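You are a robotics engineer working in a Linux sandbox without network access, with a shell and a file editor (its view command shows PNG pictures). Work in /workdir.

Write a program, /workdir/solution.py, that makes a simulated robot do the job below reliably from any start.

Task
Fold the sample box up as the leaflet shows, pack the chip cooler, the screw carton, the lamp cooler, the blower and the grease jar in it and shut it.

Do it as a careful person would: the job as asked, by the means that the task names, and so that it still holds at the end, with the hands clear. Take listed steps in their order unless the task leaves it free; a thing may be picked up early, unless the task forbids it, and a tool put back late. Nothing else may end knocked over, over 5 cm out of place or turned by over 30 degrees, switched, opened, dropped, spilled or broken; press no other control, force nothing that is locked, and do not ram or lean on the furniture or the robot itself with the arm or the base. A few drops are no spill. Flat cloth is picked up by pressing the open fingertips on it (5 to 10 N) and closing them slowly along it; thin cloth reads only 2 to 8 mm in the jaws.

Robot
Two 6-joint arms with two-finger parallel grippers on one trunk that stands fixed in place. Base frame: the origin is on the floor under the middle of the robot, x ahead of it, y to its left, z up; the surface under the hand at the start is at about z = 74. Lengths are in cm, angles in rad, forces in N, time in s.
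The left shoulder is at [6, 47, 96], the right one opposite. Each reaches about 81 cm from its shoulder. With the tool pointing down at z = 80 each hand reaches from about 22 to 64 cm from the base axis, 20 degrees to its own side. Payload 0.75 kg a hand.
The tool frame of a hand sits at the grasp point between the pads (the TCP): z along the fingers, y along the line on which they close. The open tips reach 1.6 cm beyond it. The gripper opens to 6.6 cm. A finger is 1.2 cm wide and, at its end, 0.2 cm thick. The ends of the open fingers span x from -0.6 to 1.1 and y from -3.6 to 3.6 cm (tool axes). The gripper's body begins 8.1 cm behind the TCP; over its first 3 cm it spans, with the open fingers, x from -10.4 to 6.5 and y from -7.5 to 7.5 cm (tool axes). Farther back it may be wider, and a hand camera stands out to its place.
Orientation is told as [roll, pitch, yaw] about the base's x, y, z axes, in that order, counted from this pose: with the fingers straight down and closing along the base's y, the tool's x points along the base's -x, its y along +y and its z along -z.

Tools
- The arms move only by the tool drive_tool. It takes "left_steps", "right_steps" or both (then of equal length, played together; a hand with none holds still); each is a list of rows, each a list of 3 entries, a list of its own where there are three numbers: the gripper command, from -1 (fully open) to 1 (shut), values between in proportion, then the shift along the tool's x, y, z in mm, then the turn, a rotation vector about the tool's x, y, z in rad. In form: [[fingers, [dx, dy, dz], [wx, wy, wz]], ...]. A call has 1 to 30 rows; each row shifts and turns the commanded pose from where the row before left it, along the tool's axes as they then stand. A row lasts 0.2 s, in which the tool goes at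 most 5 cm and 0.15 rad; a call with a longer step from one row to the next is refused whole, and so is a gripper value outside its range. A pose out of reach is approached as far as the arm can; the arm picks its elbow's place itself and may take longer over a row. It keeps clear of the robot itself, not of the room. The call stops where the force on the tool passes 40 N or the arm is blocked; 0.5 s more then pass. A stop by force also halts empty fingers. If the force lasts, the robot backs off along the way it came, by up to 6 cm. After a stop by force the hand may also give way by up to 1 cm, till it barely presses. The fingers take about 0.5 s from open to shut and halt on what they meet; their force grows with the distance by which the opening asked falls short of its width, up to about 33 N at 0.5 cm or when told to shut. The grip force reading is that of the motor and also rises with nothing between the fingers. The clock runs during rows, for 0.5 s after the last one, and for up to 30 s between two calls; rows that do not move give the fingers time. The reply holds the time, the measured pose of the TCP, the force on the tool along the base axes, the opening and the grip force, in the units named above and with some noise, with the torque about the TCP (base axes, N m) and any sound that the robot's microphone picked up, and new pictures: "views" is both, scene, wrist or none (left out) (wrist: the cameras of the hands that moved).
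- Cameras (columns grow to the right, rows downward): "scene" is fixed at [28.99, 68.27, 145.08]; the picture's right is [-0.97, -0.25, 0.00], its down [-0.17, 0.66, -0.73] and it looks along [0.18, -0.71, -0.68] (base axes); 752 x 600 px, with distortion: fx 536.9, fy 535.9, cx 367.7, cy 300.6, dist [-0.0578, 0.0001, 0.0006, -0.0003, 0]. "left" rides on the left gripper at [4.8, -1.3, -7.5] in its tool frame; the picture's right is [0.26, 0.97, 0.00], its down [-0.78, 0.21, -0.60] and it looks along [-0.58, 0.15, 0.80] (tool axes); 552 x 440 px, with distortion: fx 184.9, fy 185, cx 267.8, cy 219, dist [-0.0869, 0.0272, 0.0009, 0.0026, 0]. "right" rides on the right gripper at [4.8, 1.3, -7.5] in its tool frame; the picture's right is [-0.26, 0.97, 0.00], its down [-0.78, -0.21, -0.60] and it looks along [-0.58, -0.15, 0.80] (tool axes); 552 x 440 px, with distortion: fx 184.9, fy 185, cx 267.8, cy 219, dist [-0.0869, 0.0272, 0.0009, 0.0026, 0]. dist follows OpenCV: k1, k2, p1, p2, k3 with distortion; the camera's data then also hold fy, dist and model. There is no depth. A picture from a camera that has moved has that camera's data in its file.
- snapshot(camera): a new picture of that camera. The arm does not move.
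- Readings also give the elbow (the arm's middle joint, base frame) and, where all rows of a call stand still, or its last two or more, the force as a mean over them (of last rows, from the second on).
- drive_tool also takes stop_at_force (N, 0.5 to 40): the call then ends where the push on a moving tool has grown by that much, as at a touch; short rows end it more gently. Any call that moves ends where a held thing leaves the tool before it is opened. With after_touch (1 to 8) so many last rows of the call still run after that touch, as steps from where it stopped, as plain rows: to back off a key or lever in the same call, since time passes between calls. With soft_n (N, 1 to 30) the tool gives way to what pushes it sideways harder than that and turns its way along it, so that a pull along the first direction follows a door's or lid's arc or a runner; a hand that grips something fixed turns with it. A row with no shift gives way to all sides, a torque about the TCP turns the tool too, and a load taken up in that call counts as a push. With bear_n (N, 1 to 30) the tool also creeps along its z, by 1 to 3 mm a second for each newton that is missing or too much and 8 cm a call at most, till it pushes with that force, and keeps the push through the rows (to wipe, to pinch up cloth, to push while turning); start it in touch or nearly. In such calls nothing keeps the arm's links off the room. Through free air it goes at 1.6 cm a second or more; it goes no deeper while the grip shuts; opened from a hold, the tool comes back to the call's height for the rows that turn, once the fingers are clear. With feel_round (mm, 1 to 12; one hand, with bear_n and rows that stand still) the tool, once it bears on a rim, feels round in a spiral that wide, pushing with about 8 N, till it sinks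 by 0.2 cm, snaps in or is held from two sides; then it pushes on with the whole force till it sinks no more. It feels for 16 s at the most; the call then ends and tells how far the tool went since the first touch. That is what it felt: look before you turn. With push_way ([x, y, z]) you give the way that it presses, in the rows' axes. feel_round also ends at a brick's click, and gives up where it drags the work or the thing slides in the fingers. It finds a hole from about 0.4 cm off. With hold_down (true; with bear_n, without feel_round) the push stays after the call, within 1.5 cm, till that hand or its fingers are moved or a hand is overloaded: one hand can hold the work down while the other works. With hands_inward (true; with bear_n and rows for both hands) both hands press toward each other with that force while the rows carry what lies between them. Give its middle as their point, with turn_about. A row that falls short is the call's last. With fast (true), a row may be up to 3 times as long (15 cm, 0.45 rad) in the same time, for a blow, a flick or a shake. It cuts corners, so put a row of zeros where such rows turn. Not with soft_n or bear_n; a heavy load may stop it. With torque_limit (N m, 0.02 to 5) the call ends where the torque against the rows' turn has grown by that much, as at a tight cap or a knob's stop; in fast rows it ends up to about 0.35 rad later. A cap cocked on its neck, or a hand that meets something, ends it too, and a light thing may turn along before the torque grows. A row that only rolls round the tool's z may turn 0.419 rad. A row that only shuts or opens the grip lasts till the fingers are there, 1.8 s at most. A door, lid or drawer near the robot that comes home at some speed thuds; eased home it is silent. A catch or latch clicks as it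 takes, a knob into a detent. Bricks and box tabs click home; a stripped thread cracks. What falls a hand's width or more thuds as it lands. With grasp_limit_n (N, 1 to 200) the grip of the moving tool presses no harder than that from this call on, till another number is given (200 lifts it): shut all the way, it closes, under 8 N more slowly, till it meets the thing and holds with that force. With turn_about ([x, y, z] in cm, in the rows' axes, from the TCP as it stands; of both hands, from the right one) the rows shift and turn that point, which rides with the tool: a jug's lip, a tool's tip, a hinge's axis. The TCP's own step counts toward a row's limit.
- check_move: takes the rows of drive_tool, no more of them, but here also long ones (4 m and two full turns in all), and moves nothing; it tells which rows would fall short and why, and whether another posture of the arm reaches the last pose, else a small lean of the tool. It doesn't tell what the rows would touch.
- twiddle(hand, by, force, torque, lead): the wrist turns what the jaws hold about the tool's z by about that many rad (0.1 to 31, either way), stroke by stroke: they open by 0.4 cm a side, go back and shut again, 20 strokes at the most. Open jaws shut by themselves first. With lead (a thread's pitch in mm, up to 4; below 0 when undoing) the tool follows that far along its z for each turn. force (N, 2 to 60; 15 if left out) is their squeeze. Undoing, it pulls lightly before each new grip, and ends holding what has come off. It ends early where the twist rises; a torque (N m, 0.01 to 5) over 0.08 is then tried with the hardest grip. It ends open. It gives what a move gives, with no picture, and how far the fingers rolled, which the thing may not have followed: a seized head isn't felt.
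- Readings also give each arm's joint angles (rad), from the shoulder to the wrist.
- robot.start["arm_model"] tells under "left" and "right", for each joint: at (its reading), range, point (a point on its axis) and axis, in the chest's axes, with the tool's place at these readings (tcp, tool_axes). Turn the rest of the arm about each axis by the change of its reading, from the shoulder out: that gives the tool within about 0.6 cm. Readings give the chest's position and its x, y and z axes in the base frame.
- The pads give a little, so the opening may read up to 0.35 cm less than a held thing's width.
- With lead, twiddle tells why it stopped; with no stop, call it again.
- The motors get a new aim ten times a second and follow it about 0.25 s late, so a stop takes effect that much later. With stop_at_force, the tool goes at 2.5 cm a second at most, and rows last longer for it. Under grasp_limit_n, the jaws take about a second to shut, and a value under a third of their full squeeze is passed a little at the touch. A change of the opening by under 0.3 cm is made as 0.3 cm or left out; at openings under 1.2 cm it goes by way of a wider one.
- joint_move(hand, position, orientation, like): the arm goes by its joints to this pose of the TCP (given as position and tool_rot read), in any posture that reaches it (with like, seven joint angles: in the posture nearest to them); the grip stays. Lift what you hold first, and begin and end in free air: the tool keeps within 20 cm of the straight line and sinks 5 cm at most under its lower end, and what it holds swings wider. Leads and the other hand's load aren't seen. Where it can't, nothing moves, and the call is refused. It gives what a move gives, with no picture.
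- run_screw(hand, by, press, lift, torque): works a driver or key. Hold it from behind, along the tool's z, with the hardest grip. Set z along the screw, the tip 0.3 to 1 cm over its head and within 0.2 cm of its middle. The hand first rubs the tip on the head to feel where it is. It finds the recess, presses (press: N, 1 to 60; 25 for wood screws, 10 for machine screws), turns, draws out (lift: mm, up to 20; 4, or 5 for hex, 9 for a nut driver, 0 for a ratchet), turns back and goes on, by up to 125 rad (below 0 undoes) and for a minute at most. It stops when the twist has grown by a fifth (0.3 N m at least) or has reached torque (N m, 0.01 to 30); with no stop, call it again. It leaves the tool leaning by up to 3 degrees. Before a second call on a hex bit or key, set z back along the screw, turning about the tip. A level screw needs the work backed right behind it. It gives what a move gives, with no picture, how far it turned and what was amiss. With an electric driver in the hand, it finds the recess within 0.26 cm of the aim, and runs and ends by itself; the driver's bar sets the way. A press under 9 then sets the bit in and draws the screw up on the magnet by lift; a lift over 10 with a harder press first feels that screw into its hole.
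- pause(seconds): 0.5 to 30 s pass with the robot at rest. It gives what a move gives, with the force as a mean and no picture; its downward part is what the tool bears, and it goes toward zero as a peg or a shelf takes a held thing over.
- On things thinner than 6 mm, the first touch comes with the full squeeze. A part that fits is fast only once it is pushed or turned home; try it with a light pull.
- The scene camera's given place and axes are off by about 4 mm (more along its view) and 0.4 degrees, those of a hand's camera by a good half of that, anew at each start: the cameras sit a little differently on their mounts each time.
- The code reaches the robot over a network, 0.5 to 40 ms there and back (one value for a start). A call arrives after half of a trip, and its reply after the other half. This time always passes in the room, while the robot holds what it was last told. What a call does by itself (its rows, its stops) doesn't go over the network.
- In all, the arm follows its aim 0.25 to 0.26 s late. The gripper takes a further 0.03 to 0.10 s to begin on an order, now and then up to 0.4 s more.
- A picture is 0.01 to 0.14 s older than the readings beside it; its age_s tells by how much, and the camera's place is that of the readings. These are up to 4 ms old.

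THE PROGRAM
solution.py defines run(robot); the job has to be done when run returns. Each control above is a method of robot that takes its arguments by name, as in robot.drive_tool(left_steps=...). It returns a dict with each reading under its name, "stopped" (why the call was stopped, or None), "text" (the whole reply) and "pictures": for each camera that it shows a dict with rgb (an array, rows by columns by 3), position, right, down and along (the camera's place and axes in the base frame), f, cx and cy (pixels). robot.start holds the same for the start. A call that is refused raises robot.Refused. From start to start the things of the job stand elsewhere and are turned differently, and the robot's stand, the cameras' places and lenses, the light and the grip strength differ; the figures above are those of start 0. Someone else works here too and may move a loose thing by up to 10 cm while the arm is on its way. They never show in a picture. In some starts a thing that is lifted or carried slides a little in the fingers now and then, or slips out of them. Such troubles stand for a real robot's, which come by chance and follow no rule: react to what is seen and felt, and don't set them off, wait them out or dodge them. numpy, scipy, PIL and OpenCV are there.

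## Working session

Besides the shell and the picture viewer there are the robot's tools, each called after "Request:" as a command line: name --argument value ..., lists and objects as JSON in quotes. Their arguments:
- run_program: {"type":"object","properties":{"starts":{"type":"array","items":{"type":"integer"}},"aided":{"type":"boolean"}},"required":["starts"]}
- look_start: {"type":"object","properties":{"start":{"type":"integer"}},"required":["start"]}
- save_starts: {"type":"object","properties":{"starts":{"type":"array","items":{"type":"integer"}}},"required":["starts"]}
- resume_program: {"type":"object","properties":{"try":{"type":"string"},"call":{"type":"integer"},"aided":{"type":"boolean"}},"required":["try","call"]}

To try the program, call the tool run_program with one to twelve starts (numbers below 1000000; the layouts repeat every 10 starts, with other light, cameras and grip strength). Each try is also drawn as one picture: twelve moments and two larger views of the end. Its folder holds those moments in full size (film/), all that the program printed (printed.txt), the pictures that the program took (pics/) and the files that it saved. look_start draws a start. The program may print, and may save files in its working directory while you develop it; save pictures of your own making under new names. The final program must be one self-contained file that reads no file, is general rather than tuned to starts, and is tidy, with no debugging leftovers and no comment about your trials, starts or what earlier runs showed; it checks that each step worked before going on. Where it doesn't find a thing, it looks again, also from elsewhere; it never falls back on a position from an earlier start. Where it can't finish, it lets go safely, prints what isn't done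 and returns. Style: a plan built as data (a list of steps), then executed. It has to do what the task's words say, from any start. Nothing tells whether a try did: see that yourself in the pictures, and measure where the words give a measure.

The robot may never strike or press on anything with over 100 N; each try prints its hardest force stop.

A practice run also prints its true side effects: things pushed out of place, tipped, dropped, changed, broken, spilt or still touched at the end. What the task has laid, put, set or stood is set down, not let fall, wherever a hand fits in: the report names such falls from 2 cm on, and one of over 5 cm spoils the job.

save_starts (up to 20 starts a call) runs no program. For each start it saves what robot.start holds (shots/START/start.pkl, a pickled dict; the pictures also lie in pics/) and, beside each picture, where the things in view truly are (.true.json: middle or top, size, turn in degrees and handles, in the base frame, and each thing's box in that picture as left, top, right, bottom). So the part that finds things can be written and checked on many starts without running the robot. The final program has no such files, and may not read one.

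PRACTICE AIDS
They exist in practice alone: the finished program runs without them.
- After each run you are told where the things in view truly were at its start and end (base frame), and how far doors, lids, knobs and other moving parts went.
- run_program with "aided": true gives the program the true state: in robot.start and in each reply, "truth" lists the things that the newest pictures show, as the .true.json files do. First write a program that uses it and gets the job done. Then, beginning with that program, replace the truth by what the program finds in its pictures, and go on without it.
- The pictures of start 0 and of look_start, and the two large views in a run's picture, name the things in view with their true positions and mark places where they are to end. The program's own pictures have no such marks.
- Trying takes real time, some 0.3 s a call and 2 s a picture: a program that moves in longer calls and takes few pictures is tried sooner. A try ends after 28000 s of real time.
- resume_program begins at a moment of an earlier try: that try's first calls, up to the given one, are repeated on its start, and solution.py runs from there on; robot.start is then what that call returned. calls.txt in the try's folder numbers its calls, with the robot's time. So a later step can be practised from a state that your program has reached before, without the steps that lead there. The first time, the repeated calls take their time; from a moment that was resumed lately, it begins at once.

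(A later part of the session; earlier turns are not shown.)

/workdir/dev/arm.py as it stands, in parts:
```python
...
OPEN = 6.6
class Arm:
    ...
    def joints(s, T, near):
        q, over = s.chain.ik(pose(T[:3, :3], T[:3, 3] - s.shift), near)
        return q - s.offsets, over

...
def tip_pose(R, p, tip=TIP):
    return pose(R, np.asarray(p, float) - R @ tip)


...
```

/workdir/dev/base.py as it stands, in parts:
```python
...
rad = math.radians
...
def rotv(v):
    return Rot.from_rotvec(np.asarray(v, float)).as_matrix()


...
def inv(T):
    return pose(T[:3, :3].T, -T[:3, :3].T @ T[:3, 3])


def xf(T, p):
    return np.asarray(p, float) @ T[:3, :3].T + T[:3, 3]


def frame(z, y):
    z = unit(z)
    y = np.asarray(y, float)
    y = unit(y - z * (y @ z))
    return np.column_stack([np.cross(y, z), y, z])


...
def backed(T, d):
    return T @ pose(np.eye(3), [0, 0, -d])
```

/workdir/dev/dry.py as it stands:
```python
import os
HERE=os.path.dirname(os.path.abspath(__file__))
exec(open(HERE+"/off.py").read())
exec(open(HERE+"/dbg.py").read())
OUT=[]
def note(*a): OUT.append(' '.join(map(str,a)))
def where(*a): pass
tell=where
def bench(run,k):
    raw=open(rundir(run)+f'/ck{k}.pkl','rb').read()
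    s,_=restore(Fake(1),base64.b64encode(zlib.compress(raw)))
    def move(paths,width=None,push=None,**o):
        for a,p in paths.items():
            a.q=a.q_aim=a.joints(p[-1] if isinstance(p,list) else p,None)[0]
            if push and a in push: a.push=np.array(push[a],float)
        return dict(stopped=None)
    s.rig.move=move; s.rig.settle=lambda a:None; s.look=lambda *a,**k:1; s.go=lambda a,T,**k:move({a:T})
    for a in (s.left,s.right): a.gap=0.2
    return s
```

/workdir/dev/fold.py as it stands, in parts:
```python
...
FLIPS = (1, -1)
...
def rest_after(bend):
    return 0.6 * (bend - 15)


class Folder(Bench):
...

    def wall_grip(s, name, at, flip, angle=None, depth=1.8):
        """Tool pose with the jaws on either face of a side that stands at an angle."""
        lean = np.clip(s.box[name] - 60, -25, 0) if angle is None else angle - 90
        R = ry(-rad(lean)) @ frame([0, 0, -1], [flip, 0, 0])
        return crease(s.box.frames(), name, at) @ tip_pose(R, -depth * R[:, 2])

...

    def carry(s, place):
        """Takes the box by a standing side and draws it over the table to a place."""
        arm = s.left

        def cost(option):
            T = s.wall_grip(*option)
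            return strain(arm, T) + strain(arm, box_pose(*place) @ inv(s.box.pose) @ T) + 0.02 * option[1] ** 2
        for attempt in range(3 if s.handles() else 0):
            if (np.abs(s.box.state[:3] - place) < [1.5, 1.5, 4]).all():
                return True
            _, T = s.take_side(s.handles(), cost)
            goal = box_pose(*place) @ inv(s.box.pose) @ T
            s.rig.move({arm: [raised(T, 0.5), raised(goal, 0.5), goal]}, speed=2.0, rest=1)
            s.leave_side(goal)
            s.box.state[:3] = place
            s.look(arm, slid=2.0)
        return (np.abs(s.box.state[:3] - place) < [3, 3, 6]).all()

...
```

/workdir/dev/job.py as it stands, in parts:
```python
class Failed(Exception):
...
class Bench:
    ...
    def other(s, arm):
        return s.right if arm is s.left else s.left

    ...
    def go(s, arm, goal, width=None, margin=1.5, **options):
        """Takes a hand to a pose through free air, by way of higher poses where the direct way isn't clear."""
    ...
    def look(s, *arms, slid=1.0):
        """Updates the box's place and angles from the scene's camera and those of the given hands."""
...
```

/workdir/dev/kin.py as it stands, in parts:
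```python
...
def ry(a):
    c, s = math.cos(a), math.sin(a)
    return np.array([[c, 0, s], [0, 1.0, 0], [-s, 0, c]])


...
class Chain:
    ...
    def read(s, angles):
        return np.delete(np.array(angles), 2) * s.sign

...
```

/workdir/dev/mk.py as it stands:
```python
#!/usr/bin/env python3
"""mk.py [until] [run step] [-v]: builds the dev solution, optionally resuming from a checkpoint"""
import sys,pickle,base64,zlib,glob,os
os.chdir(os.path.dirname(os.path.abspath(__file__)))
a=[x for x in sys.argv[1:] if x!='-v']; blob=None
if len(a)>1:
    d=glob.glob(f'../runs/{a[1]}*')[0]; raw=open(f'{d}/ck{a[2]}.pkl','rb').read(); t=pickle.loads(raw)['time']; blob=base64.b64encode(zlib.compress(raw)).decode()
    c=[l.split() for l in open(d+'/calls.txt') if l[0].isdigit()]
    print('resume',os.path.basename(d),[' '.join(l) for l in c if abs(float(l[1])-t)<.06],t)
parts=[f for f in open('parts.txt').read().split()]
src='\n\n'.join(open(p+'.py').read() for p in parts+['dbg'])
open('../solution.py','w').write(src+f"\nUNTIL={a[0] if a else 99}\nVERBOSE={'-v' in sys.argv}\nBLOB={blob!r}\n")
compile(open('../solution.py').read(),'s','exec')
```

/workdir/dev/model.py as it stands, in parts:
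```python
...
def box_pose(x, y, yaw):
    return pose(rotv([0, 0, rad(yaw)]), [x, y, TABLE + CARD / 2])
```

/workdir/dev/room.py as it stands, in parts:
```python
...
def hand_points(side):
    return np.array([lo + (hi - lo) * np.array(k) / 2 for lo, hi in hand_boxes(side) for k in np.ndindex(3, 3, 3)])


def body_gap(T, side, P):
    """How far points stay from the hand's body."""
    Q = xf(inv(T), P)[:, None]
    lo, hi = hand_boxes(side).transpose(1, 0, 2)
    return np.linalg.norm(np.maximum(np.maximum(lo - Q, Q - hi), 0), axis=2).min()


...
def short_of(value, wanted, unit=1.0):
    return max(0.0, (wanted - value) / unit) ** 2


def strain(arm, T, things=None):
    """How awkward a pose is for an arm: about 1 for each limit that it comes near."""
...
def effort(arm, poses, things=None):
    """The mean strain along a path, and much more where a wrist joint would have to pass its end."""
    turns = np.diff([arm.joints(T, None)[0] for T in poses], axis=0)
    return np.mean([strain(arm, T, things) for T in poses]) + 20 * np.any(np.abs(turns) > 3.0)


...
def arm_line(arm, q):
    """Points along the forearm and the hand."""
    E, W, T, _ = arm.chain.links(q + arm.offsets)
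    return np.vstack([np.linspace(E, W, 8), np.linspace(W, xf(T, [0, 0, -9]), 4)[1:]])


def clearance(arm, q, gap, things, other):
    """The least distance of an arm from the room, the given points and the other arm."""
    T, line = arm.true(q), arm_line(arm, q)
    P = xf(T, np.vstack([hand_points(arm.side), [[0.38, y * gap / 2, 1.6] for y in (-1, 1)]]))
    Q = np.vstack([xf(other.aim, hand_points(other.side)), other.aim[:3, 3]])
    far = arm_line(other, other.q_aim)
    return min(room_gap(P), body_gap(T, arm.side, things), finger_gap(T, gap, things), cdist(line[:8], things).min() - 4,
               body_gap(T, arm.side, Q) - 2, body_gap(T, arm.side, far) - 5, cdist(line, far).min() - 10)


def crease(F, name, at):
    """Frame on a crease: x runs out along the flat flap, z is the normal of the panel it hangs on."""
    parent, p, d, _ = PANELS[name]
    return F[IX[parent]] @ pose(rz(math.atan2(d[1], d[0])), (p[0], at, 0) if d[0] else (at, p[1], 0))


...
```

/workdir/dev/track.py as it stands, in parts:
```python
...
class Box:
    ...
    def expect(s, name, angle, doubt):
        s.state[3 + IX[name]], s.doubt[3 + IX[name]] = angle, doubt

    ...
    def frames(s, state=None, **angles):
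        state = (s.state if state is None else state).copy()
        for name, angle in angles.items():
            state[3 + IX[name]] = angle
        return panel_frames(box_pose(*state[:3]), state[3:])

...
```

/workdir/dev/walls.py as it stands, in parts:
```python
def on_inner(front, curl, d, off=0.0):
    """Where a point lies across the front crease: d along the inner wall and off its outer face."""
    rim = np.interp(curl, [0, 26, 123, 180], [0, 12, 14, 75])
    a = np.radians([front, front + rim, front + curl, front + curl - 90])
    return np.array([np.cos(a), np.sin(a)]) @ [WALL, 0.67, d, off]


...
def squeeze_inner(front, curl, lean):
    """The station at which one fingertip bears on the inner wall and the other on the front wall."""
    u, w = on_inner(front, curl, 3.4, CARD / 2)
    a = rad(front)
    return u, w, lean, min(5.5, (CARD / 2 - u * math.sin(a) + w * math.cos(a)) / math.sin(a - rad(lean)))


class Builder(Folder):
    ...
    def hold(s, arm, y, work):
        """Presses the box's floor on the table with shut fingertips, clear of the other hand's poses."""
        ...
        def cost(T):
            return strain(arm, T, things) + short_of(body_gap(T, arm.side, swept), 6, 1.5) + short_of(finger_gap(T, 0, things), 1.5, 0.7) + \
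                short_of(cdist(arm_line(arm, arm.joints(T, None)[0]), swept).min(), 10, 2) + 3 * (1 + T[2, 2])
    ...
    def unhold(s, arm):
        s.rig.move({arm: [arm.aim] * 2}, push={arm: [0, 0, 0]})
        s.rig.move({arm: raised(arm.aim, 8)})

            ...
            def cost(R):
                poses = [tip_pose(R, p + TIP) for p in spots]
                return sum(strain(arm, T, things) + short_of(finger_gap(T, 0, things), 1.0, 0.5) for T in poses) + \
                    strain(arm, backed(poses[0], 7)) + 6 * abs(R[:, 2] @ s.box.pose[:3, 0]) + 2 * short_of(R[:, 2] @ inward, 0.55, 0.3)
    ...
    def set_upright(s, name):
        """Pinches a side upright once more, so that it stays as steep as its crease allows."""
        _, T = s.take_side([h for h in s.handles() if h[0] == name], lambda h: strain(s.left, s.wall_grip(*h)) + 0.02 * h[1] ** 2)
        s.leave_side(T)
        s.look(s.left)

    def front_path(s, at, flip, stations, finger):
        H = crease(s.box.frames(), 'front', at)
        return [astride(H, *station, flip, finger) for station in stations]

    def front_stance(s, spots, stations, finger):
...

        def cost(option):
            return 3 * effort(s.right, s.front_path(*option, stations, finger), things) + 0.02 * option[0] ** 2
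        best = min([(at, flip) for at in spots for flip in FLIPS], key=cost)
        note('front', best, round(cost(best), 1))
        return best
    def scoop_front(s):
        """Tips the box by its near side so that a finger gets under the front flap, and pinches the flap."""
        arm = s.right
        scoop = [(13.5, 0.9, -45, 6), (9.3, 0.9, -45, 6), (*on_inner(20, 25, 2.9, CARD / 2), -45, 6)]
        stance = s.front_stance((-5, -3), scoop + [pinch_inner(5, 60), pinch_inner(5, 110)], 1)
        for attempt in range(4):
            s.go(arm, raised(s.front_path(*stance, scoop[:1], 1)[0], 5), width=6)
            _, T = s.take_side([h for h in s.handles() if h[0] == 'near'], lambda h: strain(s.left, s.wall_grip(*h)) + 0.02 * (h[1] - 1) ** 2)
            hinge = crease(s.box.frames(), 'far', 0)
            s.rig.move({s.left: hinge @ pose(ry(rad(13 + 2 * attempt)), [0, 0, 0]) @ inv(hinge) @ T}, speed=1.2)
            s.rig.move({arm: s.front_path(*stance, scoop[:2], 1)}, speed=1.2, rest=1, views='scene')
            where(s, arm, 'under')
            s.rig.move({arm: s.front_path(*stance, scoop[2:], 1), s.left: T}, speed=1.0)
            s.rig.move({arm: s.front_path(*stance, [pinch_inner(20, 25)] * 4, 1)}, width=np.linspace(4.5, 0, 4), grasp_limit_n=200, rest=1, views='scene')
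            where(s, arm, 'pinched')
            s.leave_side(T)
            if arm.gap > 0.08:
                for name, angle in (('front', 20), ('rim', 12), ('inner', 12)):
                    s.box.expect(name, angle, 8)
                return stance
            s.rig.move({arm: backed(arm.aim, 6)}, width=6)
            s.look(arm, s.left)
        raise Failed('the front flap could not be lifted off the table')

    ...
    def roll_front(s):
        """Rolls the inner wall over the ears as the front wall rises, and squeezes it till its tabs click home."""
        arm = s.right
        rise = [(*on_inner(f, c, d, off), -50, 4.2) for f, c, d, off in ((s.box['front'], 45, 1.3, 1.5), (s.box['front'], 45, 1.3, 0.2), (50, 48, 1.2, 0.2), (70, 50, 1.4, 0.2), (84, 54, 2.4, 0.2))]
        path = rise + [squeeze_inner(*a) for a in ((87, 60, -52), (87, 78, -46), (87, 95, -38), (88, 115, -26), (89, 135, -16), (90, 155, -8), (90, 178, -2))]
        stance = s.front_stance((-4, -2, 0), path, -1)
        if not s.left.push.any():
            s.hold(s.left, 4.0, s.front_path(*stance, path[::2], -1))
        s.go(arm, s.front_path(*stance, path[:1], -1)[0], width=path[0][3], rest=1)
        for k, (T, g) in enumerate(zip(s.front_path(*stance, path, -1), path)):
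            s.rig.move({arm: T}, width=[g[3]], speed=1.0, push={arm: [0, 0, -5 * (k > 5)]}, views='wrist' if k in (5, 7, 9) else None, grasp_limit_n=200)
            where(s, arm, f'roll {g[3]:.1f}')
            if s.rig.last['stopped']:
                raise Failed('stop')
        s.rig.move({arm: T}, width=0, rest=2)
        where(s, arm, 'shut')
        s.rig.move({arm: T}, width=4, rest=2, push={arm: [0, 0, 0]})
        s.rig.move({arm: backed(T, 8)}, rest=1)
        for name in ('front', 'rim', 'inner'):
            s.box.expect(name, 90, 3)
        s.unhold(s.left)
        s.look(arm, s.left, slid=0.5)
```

Request:
resume_program --try "048_start1" --call 497 --aided true

```text
start 1: the program ran to its end; ended at 960 s after 133 calls; force stops 0; side effects: none; picture: runs/055_start1/film.png
truly, at the start (base frame, cm): sample box middle [42.0, 3.9, 74.1], turned 13.0 degrees; chip cooler middle [36.5, -21.9, 75.2], turned -65.0 degrees; sample box inside top [42.0, 4.0, 74.3], turned 13.0 degrees; screw carton middle [42.6, -34.2, 75.1], turned -107.0 degrees; lamp cooler middle [46.3, -25.4, 75.2], turned -98.0 degrees; blower middle [60.3, -19.6, 75.0], turned -125.0 degrees; grease jar middle [57.0, -35.9, 75.4], turned -105.0 degrees; sample box left side middle [29.6, 1.0, 74.1], turned to 0.0 degrees (shut 90.0, open 0.0); sample box left back ear middle [27.1, 11.9, 74.1], turned to 0.0 degrees (shut 90.0, open 0.0); sample box left front ear middle [32.1, -9.9, 74.1], turned to -0.0 degrees (shut 90.0, open 0.0); sample box back wall middle [39.5, 14.8, 74.1], turned to -0.0 degrees (shut 90.0, open 0.0); sample box front wall middle [44.5, -7.1, 74.1], turned to -0.0 degrees (shut 90.0, open 0.0); sample box wall top middle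 [45.2, -9.9, 74.1], turned to -0.0 degrees (shut 90.0, open 0.0); sample box left lid wing middle [25.6, 23.0, 74.1], turned to 0.0 degrees (shut 90.0, open 0.0); sample box inner wall middle [45.8, -12.6, 74.1], turned to -0.0 degrees (shut 90.0, open 0.0); sample box lid middle [37.1, 25.3, 74.1], turned to -0.0 degrees (shut 90.0, open 0.0)
truly, at the end (base frame, cm): sample box middle [39.8, 4.3, 74.1], turned -5.0 degrees; chip cooler middle [36.8, -20.9, 75.2], turned -66.0 degrees; sample box inside top [39.8, 4.4, 74.3], turned -5.0 degrees; screw carton middle [42.6, -34.2, 75.1], turned -107.0 degrees; lamp cooler middle [46.3, -25.4, 75.2], turned -98.0 degrees; blower middle [60.3, -19.6, 75.0], turned -125.0 degrees; grease jar middle [57.0, -35.9, 75.4], turned -105.0 degrees; sample box inner wall middle [38.8, -6.6, 80.9], turned to 64.2 degrees (shut 90.0, open 0.0); sample box wall top middle [38.7, -7.7, 78.5], turned to 3.9 degrees (shut 90.0, open 0.0); sample box right back ear middle [48.2, 12.1, 77.1], turned to 85.1 degrees (shut 90.0, open 0.0); sample box front wall middle [38.9, -5.9, 76.2], turned to 51.8 degrees (shut 90.0, open 0.0); sample box left front ear middle [31.2, -3.7, 77.3], turned to 81.7 degrees (shut 90.0, open 0.0); sample box back wall middle [40.8, 15.5, 74.2], turned to 0.0 degrees (shut 90.0, open 0.0); sample box left back ear middle [32.6, 13.6, 77.3], turned to 82.1 degrees (shut 90.0, open 0.0); sample box right side middle [50.2, 3.3, 76.7], turned to 82.3 degrees (shut 90.0, open 0.0); sample box right front ear middle [46.6, -5.1, 77.1], turned to 81.6 degrees (shut 90.0, open 0.0)
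truly, parts that move: sample box left side turns from 90 (shut) to 0 (open) degrees: 0 at the start, 0 to 91.5 on the way, 77.5 at the end; sample box left back ear turns from 90 (shut) to 0 (open) degrees: 0 at the start, 0 to 158.6 on the way, 82.1 at the end; sample box left front ear turns from 90 (shut) to 0 (open) degrees: -0 at the start, -1 to 157.7 on the way, 81.7 at the end; sample box back wall turns from 90 (shut) to 0 (open) degrees: -0 at the start, -0 to 1.9 on the way, 0 at the end; sample box front wall turns from 90 (shut) to 0 (open) degrees: -0 at the start, -0 to 92.1 on the way, 51.8 at the end; sample box wall top turns from 90 (shut) to 0 (open) degrees: -0 at the start, -0 to 16.2 on the way, 3.9 at the end; sample box left lid wing turns from 90 (shut) to 0 (open) degrees: 0 at the start, 0 to 0.1 on the way, 0.1 at the end; sample box inner wall turns from 90 (shut) to 0 (open) degrees: -0 at the start, -0 to 119.3 on the way, 64.2 at the end
```

```bash
cd /workdir; dev/n
```

```text
/workdir/runs/055_start1
722 == 4 move_box (40, 10, 0)
722 take ('far', 5, -1) 1.2
731 look#0 418 0.98 [37. 18.9 4.6] n76 f83 nB3 fB-1 | d[-0.3 -0. -0.4] n76 f82 fF-2 nB3 fB-2
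740 look#1 524 0.84 [39.9 10. -0.4] n82 f80 | d[-0.5 -0. -0.4] n76 f82 fF-2 nB3 fB-2
740 == 5 fold_ears front 88
740 ear far_front 1.4 [[-0.9, 0.3, 0.0], [0.2, 0.7, 0.7], [0.2, 0.7, -0.7]]
740 ear near_front 0.5 [[-1.0, 0.0, 0.0], [0.0, 0.9, 0.4], [0.0, 0.4, -0.9]]
740 hold left 0.0 tilt 10
744 look#2 467 0.84 [39.8 10. -0.8] n82 f80 | d[-0.6 -0. -0.8] n76 f82 fF-2 nB3 fB-2
748 held l tip[-2.1 5. 0.2] err[-0.1 0. -0.] gap0.0 g20.2 F[6. -7. 16.] n76 f82 fF-2 nB3 fB-2 [40.4 10. 0.] 
757 far_front r tip[8.1 -4.7 3.2] err[-0.2 -0. 0.] gap0.0 g20.0 F[-14. -13. 5.] n76 f73 fF144 nB3 fB-2 [40.3 10.1 0.] 
760 look#3 437 0.79 [40.1 10.1 0.2] n82 f74 fF73 nB3 | d[-0.2 -0. 0.2] n76 f73 fF73 nB3 fB-2
765 far_front r tip[9. -4.5 3.4] err[-0.1 -0.2 0.2] gap0.0 g20.4 F[-17. -13. 6.] n76 f70 fF160 nB3 fB-2 [40.3 10.1 0.] 
768 look#4 466 0.84 [40. 10.1 0.3] n78 f71 fF81 nB3 fB-1 | d[-0.3 -0. 0.3] n76 f70 fF82 nB3 fB-2
775 near_front r tip[-8.2 -4.8 3.3] err[0.1 -0.1 0.1] gap0.0 g20.1 F[-7. -15. 5.] n69 f70 nF147 fF82 nB3 fB-2 [40.2 10.2 0.] 
778 look#5 419 0.73 x10 [39.9 10.1 0.3] n70 f70 nF75 fF80 nB3 fB-2 | d[-0.3 -0.1 0.3] n69 f70 nF75 fF82 nB3 fB-2
786 near_front r tip[-9. -4.2 3.5] err[0.2 0.1 0.3] gap0.0 g20.1 F[-4. -9. 4.] n67 f70 nF158 fF82 nB3 fB-2 [40.2 10.2 0.] 
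789 look#6 396 0.75 x10 [39.9 10.2 0.4] n68 f70 nF81 fF80 nB3 fB-2 | d[-0.3 -0. 0.4] n67 f70 nF82 fF82 nB3 fB-2
794 == 6 fold_ears back 88
794 ear far_back 0.6 [[0.5, 0.7, -0.4], [0.9, -0.4, 0.4], [0.1, -0.6, -0.8]]
794 ear near_back 0.4 [[-1.0, 0.1, 0.0], [0.1, 0.8, -0.6], [-0.1, -0.6, -0.8]]
794 hold right 0.6 tilt 34
803 look#7 355 0.71 x10 [39.9 10.7 0.3] n68 f70 nF80 fF76 nB4 fB-2 | d[-0.3 0.5 0.3] n67 f70 nF82 fF82 nB3 fB-2
810 held r tip[0.9 -5.3 0.2] err[-0.1 -0.3 -0.] gap0.0 g19.9 F[1. 6. 17.] n67 f70 nF82 fF82 nB3 fB-2 [40.2 10.2 0.] 
830 far_back l tip[8.8 4.8 3.5] err[0. 0.2 -0.] gap0.0 g20.1 F[-12. 6. 3.] n67 f74 nF82 fF82 nB3 fB147 [40.2 10.2 0.] 
832 look#8 443 0.90 [40. 10.2 0.7] n67 f74 nF80 fF77 nB3 fB74 | d[-0.2 -0. 0.7] n67 f73 nF82 fF82 nB3 fB74
838 far_back l tip[9. 4.5 3.3] err[-0.1 0.1 0.] gap0.0 g20.6 F[-13. 7. 3.] n67 f72 nF82 fF82 nB3 fB157 [40.2 10.2 0.] 
840 look#9 428 0.92 [40. 10.1 0.6] n66 f73 nF80 fF77 nB3 fB80 | d[-0.1 -0.1 0.6] n67 f72 nF82 fF82 nB3 fB81
846 far_back l tip[9.2 4.4 3.2] err[-0.1 0.1 -0.] gap0.0 g20.6 F[-12. 7. 4.] n67 f71 nF82 fF82 nB3 fB160 [40.1 10.1 0.] 
848 look#10 434 0.92 [40. 10.1 0.7] n66 f72 nF80 fF76 nB3 fB86 | d[-0.1 0. 0.7] n67 f70 nF82 fF82 nB3 fB85
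859 near_back l tip[-8.9 4.8 3.7] err[0.1 0.1 0.1] gap0.0 g20.5 F[3. -1. 4.] n66 f70 nF82 fF82 nB150 fB85 [40.1 10.1 0.] 
861 look#11 481 0.82 [39.8 10.1 0.4] n67 f71 nF82 fF78 nB75 fB85 | d[-0.3 -0. 0.4] n66 f70 nF82 fF82 nB76 fB85
867 near_back l tip[-9.3 4.4 3.5] err[0.2 0.1 0.2] gap0.0 g20.6 F[4. -1. 4.] n66 f70 nF82 fF82 nB159 fB85 [40.1 10.1 0.] 
869 look#12 484 0.82 [39.7 10.1 0.4] n67 f70 nF83 fF78 nB81 fB85 | d[-0.4 -0. 0.4] n66 f70 nF82 fF82 nB82 fB85
872 == 7 set_upright far
872 take ('far', 5, -1) 1.0
877 look#13 522 0.86 [39.9 10.1 0.4] n65 f71 nF83 fF79 nB82 fB86 | d[-0.2 -0. 0.4] n66 f70 nF82 fF82 nB82 fB85
884 look#14 487 0.88 [39.9 10.1 0.6] n65 f83 nF83 fF79 nB82 fB86 | d[-0.2 -0. 0.6] n66 f82 nF82 fF82 nB82 fB85
884 == 8 raise_front (39, 4, -5)
884 front (-5, -1) 14.3
892 take ('near', 0, 1) 0.0
894 look#15 533 0.81 [39.8 10. 0.5] n67 f82 nF83 fF79 nB83 fB85 | d[-0.3 -0.1 0.5] n66 f82 nF82 fF82 nB82 fB85
904 under r tip[-5.1 -15.8 3.3] err[-0.1 -0. 0.2] gap6.0 g0.0 F[-8. -10. 5.] n92 f82 nF82 fF82 nB82 fB85 [40.4 10.1 1.] 
907 pinched r tip[-5.2 -16.2 4.2] err[-0.2 -0.1 -0.1] gap0.23 g26.4 F[-2. 2. 3.] n89 f82 nF82 fF82 nB82 fB85 F17 R11 I12 K1 [40.4 10.1 1.] 
915 curled r tip[-5. -14.2 4.6] err[0. -0. 0.] gap0.21 g26.1 F[10. 14. -5.] n77 f82 nF82 fF81 nB82 fB85 F11 R8 I68 K2 [39.8 4.1 -5.] 
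915 hold left 2.0 tilt 34
918 look#16 549 0.89 [39.7 4. -4.4] n68 f82 nF84 fF79 nB82 fB85 F8 R7 I8 | d[-0.1 -0.1 0.6] n77 f82 nF82 fF81 nB82 fB85 F11 R8 I68 K2
922 held l tip[1. 4.3 0.4] err[0. 0.3 0.] gap0.0 g20.3 F[2. -11. 20.] n77 f82 nF82 fF81 nB82 fB85 F19 R8 I61 [39.8 4.1 -5.] 
924 upright r tip[-5.8 -10.1 7.6] err[-0. -0.3 -0.3] gap0.19 g25.9 F[-15. -29. -0.] n77 f81 nF82 fF81 nB82 fB85 F63 R6 I47 [39.8 4.1 -5.] 
928 look#17 484 0.85 [39.5 4.1 -5.] n78 f84 nF81 fF79 nB82 fB85 F28 R3 I42 | d[-0.3 0. 0.] n77 f81 nF82 fF81 nB82 fB85 F28 R3 I42
928 == 9 roll_front
928 front (-2, -1) 0.3
935 roll 4.2 r tip[-1.6 -16.8 2.8] err[0.4 0. 0.7] gap4.05 g0.0 F[-14. -13. 21.] n77 f81 nF82 fF82 nB82 fB85 F28 R3 I42 [39.8 4.2 -5.] 
936 roll 4.2 r tip[-1.7 -15.7 2.7] err[0.3 -0.2 0.3] gap4.14 g0.0 F[-8. -9. 10.] n77 f81 nF82 fF82 nB82 fB85 F29 R3 I44 [39.8 4.2 -5.] 
937 roll 4.2 r tip[-1.8 -13.9 4.1] err[0.2 -0.2 0.] gap4.16 g0.1 F[-2. -5. -7.] n77 f81 nF82 fF82 nB82 fB85 F48 R4 I47 [39.8 4.2 -5.] 
938 roll 4.2 r tip[-1.8 -11.6 5.3] err[0.2 -0.3 0.1] gap4.16 g0.1 F[-1. -6. -8.] n77 f80 nF82 fF84 nB82 fB85 F65 R5 I52 [39.8 4.2 -5.] 
940 roll 4.2 r tip[-1.9 -9. 5.9] err[0.1 -0.2 0.] gap4.18 g0.0 F[-8. -11. 6.] n77 f80 nF87 fF87 nB82 fB85 F80 R6 I53 [39.8 4.2 -5.] 
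940 roll 4.8 r tip[-1.9 -7.7 6.] err[0.1 -0.2 0.1] gap4.79 g0.4 F[-8. -10. 7.] n77 f80 nF88 fF88 nB82 fB85 F85 R6 I56 [39.8 4.2 -5.] 
941 roll 4.9 r tip[-1.9 -7.7 4.8] err[0.1 -0.5 -0.2] gap4.83 g1.3 F[-6. -9. 8.] n77 f80 nF87 fF87 nB82 fB85 F81 R10 I79 [39.8 4.2 -5.] 
943 roll 4.5 r tip[-1.9 -7.2 4.7] err[0.1 -0. 0.3] gap4.64 g2.7 F[-5. -7. 10.] n77 f80 nF96 fF89 nB82 fB85 F87 R9 I80 [39.8 4.2 -5.] 
944 roll 3.8 r tip[-1.9 -6.8 4.7] err[0.1 0.4 1.] gap4.03 g6.6 F[-4. -5. 12.] n77 f79 nF104 fF100 nB82 fB85 F92 R8 I84 [39.8 4.2 -5.] 
946 roll 3.0 r tip[-1.8 -6.9 4.9] err[0.2 0.5 1.9] gap3.51 g12.7 F[-14. -17. 21.] n77 f80 nF104 fF101 nB82 fB85 F92 R8 I87 [39.8 4.3 -5.] 
947 roll 2.2 r tip[-1.8 -6.9 5.1] err[0.2 0.8 2.7] gap3.34 g20.9 F[-16. -22. 26.] n77 f80 nF103 fF100 nB82 fB85 F92 R7 I90 [39.8 4.3 -5.] 
948 roll 1.0 r tip[-1.8 -7. 5.1] err[0.2 1.3 3.2] gap3.21 g25.3 F[-15. -17. 26.] n77 f81 nF102 fF99 nB82 fB85 F92 R4 I96 [39.8 4.3 -5.] 
954 shut r tip[-1.8 -7.4 5.1] err[0.2 0.9 3.2] gap2.28 g25.9 F[-13. -17. 32.] n77 f83 nF99 fF96 nB82 fB85 F91 R3 I106 [39.8 4.3 -5.] 
959 look#18 584 0.73 x10 [39.5 4.2 -5.] n78 f82 nF82 fF82 nB81 fB86 F81 R90 I90 | d[-0.3 -0.1 -0.] n78 f82 nF82 fF82 nB82 fB85 F52 R4 I64
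```

```bash
cd /workdir/dev; python3 - <<'E'
s=open('fold.py').read()
i=s.index("    def wall_grip("); j=s.index("    def carry(")
s=s[:i]+'''    def wall_grip(s, name, at, flip, slant, angle=None, depth=1.9):
        """Tool pose with the jaws on either face of a side that stands at an angle, slanting along it."""
        lean = np.clip(s.box[name] - 60, -25, 0) if angle is None else angle - 90
        R = ry(-rad(lean)) @ rotv([rad(slant), 0, 0]) @ frame([0, 0, -1], [flip, 0, 0])
        return crease(s.box.frames(), name, at) @ tip_pose(R, (depth + 0.01 * abs(slant)) * ry(-rad(lean))[:, 2])

    def handles(s, *names):
        return [(n, at, flip, slant) for n in names if s.box[n] > 24 for at in (-4.5, -2, 0, 2, 4.5) for flip in FLIPS for slant in (-24, -12, 0, 12, 24)]

    def take_side(s, names, cost=lambda handle, T: 0.0):
        """Pinches one of the named sides with the left hand, in the way that costs least."""
        arm, things = s.left, s.things(names)

        def total(handle):
            T = s.wall_grip(*handle)
            return strain(arm, T, things) + crowding(arm, T, s.right, [s.right.aim]) + 0.02 * handle[1] ** 2 + (handle[3] / 30) ** 2 + cost(handle, T)
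        best = min(s.handles(*names), key=total)
        note('take', best, round(total(best), 1))
        s.go(arm, backed(s.wall_grip(*best), 7), width=OPEN, rest=1)
        s.look(arm)
        T = s.wall_grip(*best)
        s.rig.move({arm: T}, speed=1.5)
        s.rig.move({arm: [T] * 6}, width=np.linspace(5.5, 0, 6), grasp_limit_n=200, rest=1)
        where(s, arm, 'took')
        s.box.expect(best[0], max(s.box[best[0]], rest_after(65)), 8)
        return best, T

    def leave_side(s, T):
        s.rig.move({s.left: T}, width=5, rest=1)
        s.rig.move({s.left: backed(T, 7)}, width=OPEN, rest=1)

'''+s[j:]
s=s.replace('''        def cost(option):
            T = s.wall_grip(*option)
            return strain(arm, T) + strain(arm, box_pose(*place) @ inv(s.box.pose) @ T) + 0.02 * option[1] ** 2
        for attempt in range(3 if s.handles() else 0):''','''        def cost(handle, T):
            return 2 * effort(arm, [T, box_pose(*place) @ inv(s.box.pose) @ T])
        for attempt in range(3 if s.handles('near', 'far') else 0):''').replace("s.take_side(s.handles(), cost)","s.take_side(['near', 'far'], cost)")
open('fold.py','w').write(s)
s=open('room.py').read()
s=s.replace('''def clearance(''','''def crowding(arm, T, other, poses):
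    """About 1 where an arm at this pose comes too near the other arm at any of its poses."""
    swept = np.vstack([np.vstack([xf(P, hand_points(other.side)), arm_line(other, other.joints(P, None)[0])]) for P in poses])
    return short_of(body_gap(T, arm.side, swept), 5, 1.5) + short_of(cdist(arm_line(arm, arm.joints(T, None)[0]), swept).min(), 10, 2)


def clearance(''')
open('room.py','w').write(s)
s=open('walls.py').read()
s=s.replace("""_, T = s.take_side([h for h in s.handles() if h[0] == name], lambda h: strain(s.left, s.wall_grip(*h)) + 0.02 * h[1] ** 2)""","_, T = s.take_side([name])")
s=s.replace("""s.take_side([h for h in s.handles() if h[0] == 'near'], lambda h: strain(s.left, s.wall_grip(*h)) + 0.02 * (h[1] - 1) ** 2)""","s.take_side(['near'])")
i=s.index("        rise = [")
s=s[:i]+'''        rise = [(*on_inner(f, c, d, off), -50, g) for f, c, d, off, g in ((s.box['front'], 45, 1.3, 1.2, 0), (s.box['front'], 45, 1.3, 0.2, 0), (50, 48, 1.2, 0.2, 0), (70, 50, 1.4, 0.2, 3), (84, 54, 2.4, 0.2, 4.4))]
        rise += [squeeze_inner(*a) for a in ((88, 60, -52), (89, 78, -46), (90, 92, -38))]
        down = [squeeze_inner(*a) for a in ((90, 115, -26), (90, 135, -16), (90, 155, -8), (90, 178, -2))]
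        stance = s.front_stance((-4, -2, 0), rise + down, -1)
        if not s.left.push.any():
            s.hold(s.left, 4.0, s.front_path(*stance, rise[::2], -1))
        s.go(arm, s.front_path(*stance, rise[:1], -1)[0], width=0, rest=1)
        s.rig.move({arm: s.front_path(*stance, rise[1:-2], -1)}, width=[g[3] for g in rise[1:-2]], speed=1.0, grasp_limit_n=200)
        s.rig.move({arm: s.front_path(*stance, rise[-2:], -1)}, width=[g[3] for g in rise[-2:]], speed=1.0, push={arm: [0, 0, -6]})
        where(s, arm, 'level')
        for name, angle in (('front', 90), ('rim', 9), ('inner', 80), ('near_front', 95), ('far_front', 95)):
            s.box.expect(name, angle, 4)
        poses = s.front_path(*stance, down, -1)
        s.unhold(s.left)
        _, grip = s.take_side(['far'])
        s.leave_side(grip)
        where(s, arm, 'far left')
        _, grip = s.take_side(['near'], lambda handle, T: crowding(s.left, T, arm, poses[-1:]))
        for k, (T, g) in enumerate(zip(poses, down)):
            s.rig.move({arm: T}, width=[g[3]], speed=1.0, views='wrist' if k in (1, 3) else None, grasp_limit_n=200)
            where(s, arm, f'roll {g[3]:.1f}')
            if s.rig.last['stopped']:
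                raise Failed('stop')
        s.rig.move({arm: T}, width=0, rest=2, push={arm: [0, 0, 0]})
        where(s, arm, 'shut')
        s.rig.move({arm: T}, width=2.5, rest=2)
        s.rig.move({arm: backed(T, 8)}, rest=1)
        s.leave_side(grip)
        for name in ('front', 'rim', 'inner'):
            s.box.expect(name, 90, 3)
        s.look(arm, s.left, slid=0.5)
'''
open('walls.py','w').write(s)
E
./mk.py 10 055 9; python3 - <<'E'
from dry import *
s=bench('055',9); s.rig.last={'stopped':None}; s.roll_front(); print(OUT)
E
```

```text
resume 055_start1 ['607 927.7 s drive_tool', '608 927.7 s snapshot'] 927.7
['front (-2, -1) 0.2', "take ('far', 4.5, -1, -24) 1.6", "take ('near', 4.5, 1, 12) 0.7"]
```

Request:
resume_program --try "055_start1" --call 608 --aided true

```text
start 1: the program ran to its end; ended at 967 s after 30 calls; force stops 0; side effects: none; picture: runs/056_start1/film.png
truly, at the start (base frame, cm): sample box middle [42.0, 3.9, 74.1], turned 13.0 degrees; chip cooler middle [36.5, -21.9, 75.2], turned -65.0 degrees; sample box inside top [42.0, 4.0, 74.3], turned 13.0 degrees; screw carton middle [42.6, -34.2, 75.1], turned -107.0 degrees; lamp cooler middle [46.3, -25.4, 75.2], turned -98.0 degrees; blower middle [60.3, -19.6, 75.0], turned -125.0 degrees; grease jar middle [57.0, -35.9, 75.4], turned -105.0 degrees; sample box left side middle [29.6, 1.0, 74.1], turned to 0.0 degrees (shut 90.0, open 0.0); sample box left back ear middle [27.1, 11.9, 74.1], turned to 0.0 degrees (shut 90.0, open 0.0); sample box left front ear middle [32.1, -9.9, 74.1], turned to -0.0 degrees (shut 90.0, open 0.0); sample box back wall middle [39.5, 14.8, 74.1], turned to -0.0 degrees (shut 90.0, open 0.0); sample box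 front wall middle [44.5, -7.1, 74.1], turned to -0.0 degrees (shut 90.0, open 0.0); sample box wall top middle [45.2, -9.9, 74.1], turned to -0.0 degrees (shut 90.0, open 0.0); sample box left lid wing middle [25.6, 23.0, 74.1], turned to 0.0 degrees (shut 90.0, open 0.0); sample box inner wall middle [45.8, -12.6, 74.1], turned to -0.0 degrees (shut 90.0, open 0.0); sample box lid middle [37.1, 25.3, 74.1], turned to -0.0 degrees (shut 90.0, open 0.0)
truly, at the end (base frame, cm): sample box middle [39.8, 4.0, 74.2], turned -5.0 degrees; chip cooler middle [36.5, -21.9, 75.2], turned -65.0 degrees; sample box inside top [39.9, 4.2, 74.3], turned -5.0 degrees; screw carton middle [42.6, -34.2, 75.1], turned -107.0 degrees; lamp cooler middle [46.3, -25.4, 75.2], turned -98.0 degrees; blower middle [60.3, -19.6, 75.0], turned -125.0 degrees; grease jar middle [57.0, -35.9, 75.4], turned -105.0 degrees; sample box left back ear middle [32.7, 13.4, 77.2], turned to 82.0 degrees (shut 90.0, open 0.0); sample box inner wall middle [38.5, -11.2, 78.4], turned to 38.0 degrees (shut 90.0, open 0.0); sample box left front ear middle [31.2, -4.0, 77.3], turned to 81.7 degrees (shut 90.0, open 0.0); sample box left side middle [29.2, 5.0, 76.7], turned to 77.6 degrees (shut 90.0, open 0.0); sample box front wall middle [38.9, -7.0, 75.0], turned to 20.3 degrees (shut 90.0, open 0.0); sample box wall top middle [38.6, -9.7, 76.1], turned to 1.9 degrees (shut 90.0, open 0.0); sample box right front ear middle [46.7, -5.4, 77.1], turned to 81.5 degrees (shut 90.0, open 0.0); sample box back wall middle [40.8, 15.2, 74.2], turned to -0.0 degrees (shut 90.0, open 0.0); sample box right side middle [50.3, 3.1, 76.7], turned to 82.2 degrees (shut 90.0, open 0.0)
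truly, parts that move: sample box left side turns from 90 (shut) to 0 (open) degrees: 0 at the start, 0 to 91.5 on the way, 77.6 at the end; sample box left back ear turns from 90 (shut) to 0 (open) degrees: 0 at the start, 0 to 158.6 on the way, 82 at the end; sample box left front ear turns from 90 (shut) to 0 (open) degrees: -0 at the start, -1 to 157.7 on the way, 81.7 at the end; sample box back wall turns from 90 (shut) to 0 (open) degrees: -0 at the start, -0 to 1.9 on the way, -0 at the end; sample box front wall turns from 90 (shut) to 0 (open) degrees: -0 at the start, -0 to 62.8 on the way, 20.3 at the end; sample box wall top turns from 90 (shut) to 0 (open) degrees: -0 at the start, -0 to 11.8 on the way, 1.9 at the end; sample box left lid wing turns from 90 (shut) to 0 (open) degrees: 0 at the start, 0 to 0.1 on the way, 0.1 at the end; sample box inner wall turns from 90 (shut) to 0 (open) degrees: -0 at the start, -0 to 68.4 on the way, 38 at the end
```

```bash
cd /workdir; dev/n
```

```text
/workdir/runs/056_start1
928 == 9 roll_front
928 front (-2, -1) 0.2
938 level r tip[-2.2 -7.6 3.4] err[-0.2 -0.6 -0.9] gap4.69 g0.0 F[-8. -10. 4.] n77 f81 nF82 fF82 nB82 fB85 F20 R2 I38 [39.8 4.2 -5.] 
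940 take ('far', 4.5, -1, -24) 1.6
942 look#0 559 0.80 [39.5 4.1 -5.] n77 f82 nF95 fF87 nB83 fB86 F91 R9 I80 | d[-0.3 -0.1 0.] n77 f81 nF82 fF82 nB82 fB85 F20 R2 I38
946 took l tip[10.2 4.4 2.2] err[0. -0.1 0.1] gap0.21 g26.4 F[-4. 4. 4.] n77 f89 nF82 fF82 nB82 fB85 F20 R2 I38 [39.8 4.1 -5.] 
949 far left r tip[-2.1 -7.4 3.5] err[-0.1 -0.4 -0.9] gap4.69 g0.2 F[-3. -4. 4.] n77 f82 nF82 fF82 nB82 fB85 F20 R2 I38 [39.8 4.1 -5.] 
949 take ('near', 4.5, 1, 12) 0.7
951 look#1 617 0.96 [39.5 4.1 -5.] n77 f83 nF95 fF87 nB83 fB86 F92 R9 I80 | d[-0.3 -0. 0.] n77 f82 nF82 fF82 nB82 fB85 F20 R2 I38
955 took l tip[-10.1 4.2 2.] err[0. -0.3 -0.] gap0.21 g25.8 F[-4. 4. 3.] n89 f82 nF82 fF82 nB82 fB85 F20 R2 I38 [39.8 4. -5.] 
957 roll 3.8 r tip[-2.2 -7.7 2.8] err[-0.3 -0.7 -0.8] gap3.76 g0.1 F[-10. -12. 3.] n89 f82 nF82 fF82 nB82 fB85 F20 R2 I38 [39.8 4. -5.] 
958 roll 3.1 r tip[-2. -7.9 2.3] err[-0.1 -0.7 -0.7] gap3.08 g0.0 F[-10. -14. 3.] n89 f82 nF82 fF82 nB82 fB85 F20 R2 I38 [39.8 4. -5.] 
959 roll 2.2 r tip[-2. -8.2 1.7] err[-0.1 -0.5 -0.7] gap2.24 g0.0 F[-12. -14. 3.] n89 f82 nF82 fF82 nB82 fB85 F20 R2 I38 [39.8 4. -5.] 
960 roll 1.0 r tip[-2. -8.7 1.3] err[-0.1 -0.5 -0.6] gap1.06 g0.0 F[-11. -16. 4.] n89 f82 nF82 fF82 nB82 fB85 F20 R2 I38 [39.8 4. -5.] 
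961 shut r tip[-1.9 -8.4 1.6] err[0. -0.2 -0.3] gap0.0 g20.9 F[-10. -16. 1.] n89 f82 nF82 fF82 nB82 fB85 F20 R2 I38 [39.8 4. -5.] 
967 look#2 671 0.82 [39.5 4. -4.9] n78 f82 nF82 fF81 nB83 fB86 F90 R90 I90 | d[-0.3 -0. 0.1] n78 f82 nF82 fF82 nB82 fB85 F20 R2 I38
```

```bash
cd /workdir/runs/056_start1; ls film; tail -32 calls.txt | head -12; python3 - <<'E'
from PIL import Image
import glob
fs=sorted(glob.glob('film/*'))[:4]
ims=[Image.open(f).convert('RGB') for f in fs]; print([i.size for i in ims])
M=Image.new('RGB',(1400,1100))
for k,i in enumerate(ims): M.paste(i.resize((700,550)),(k%2*700,k//2*550))
M.save('/tmp/m.png')
E
```

```text
00_722s.png
01_761s.png
02_802s.png
03_802s.png
04_845s.png
05_891s.png
06_928s.png
07_942s.png
08_951s.png
09_951s.png
10_967s.png
11_967s.png
607 927.7 s drive_tool
608 927.7 s snapshot
609 928.6 s joint_move
610 933.3 s drive_tool
611 936.6 s drive_tool
612 938.1 s drive_tool
613 939.0 s drive_tool
614 940.4 s drive_tool
615 942.0 s drive_tool
616 942.0 s snapshot
617 942.1 s snapshot
618 944.1 s drive_tool
[(640, 400), (640, 400), (640, 400), (640, 400)]
```

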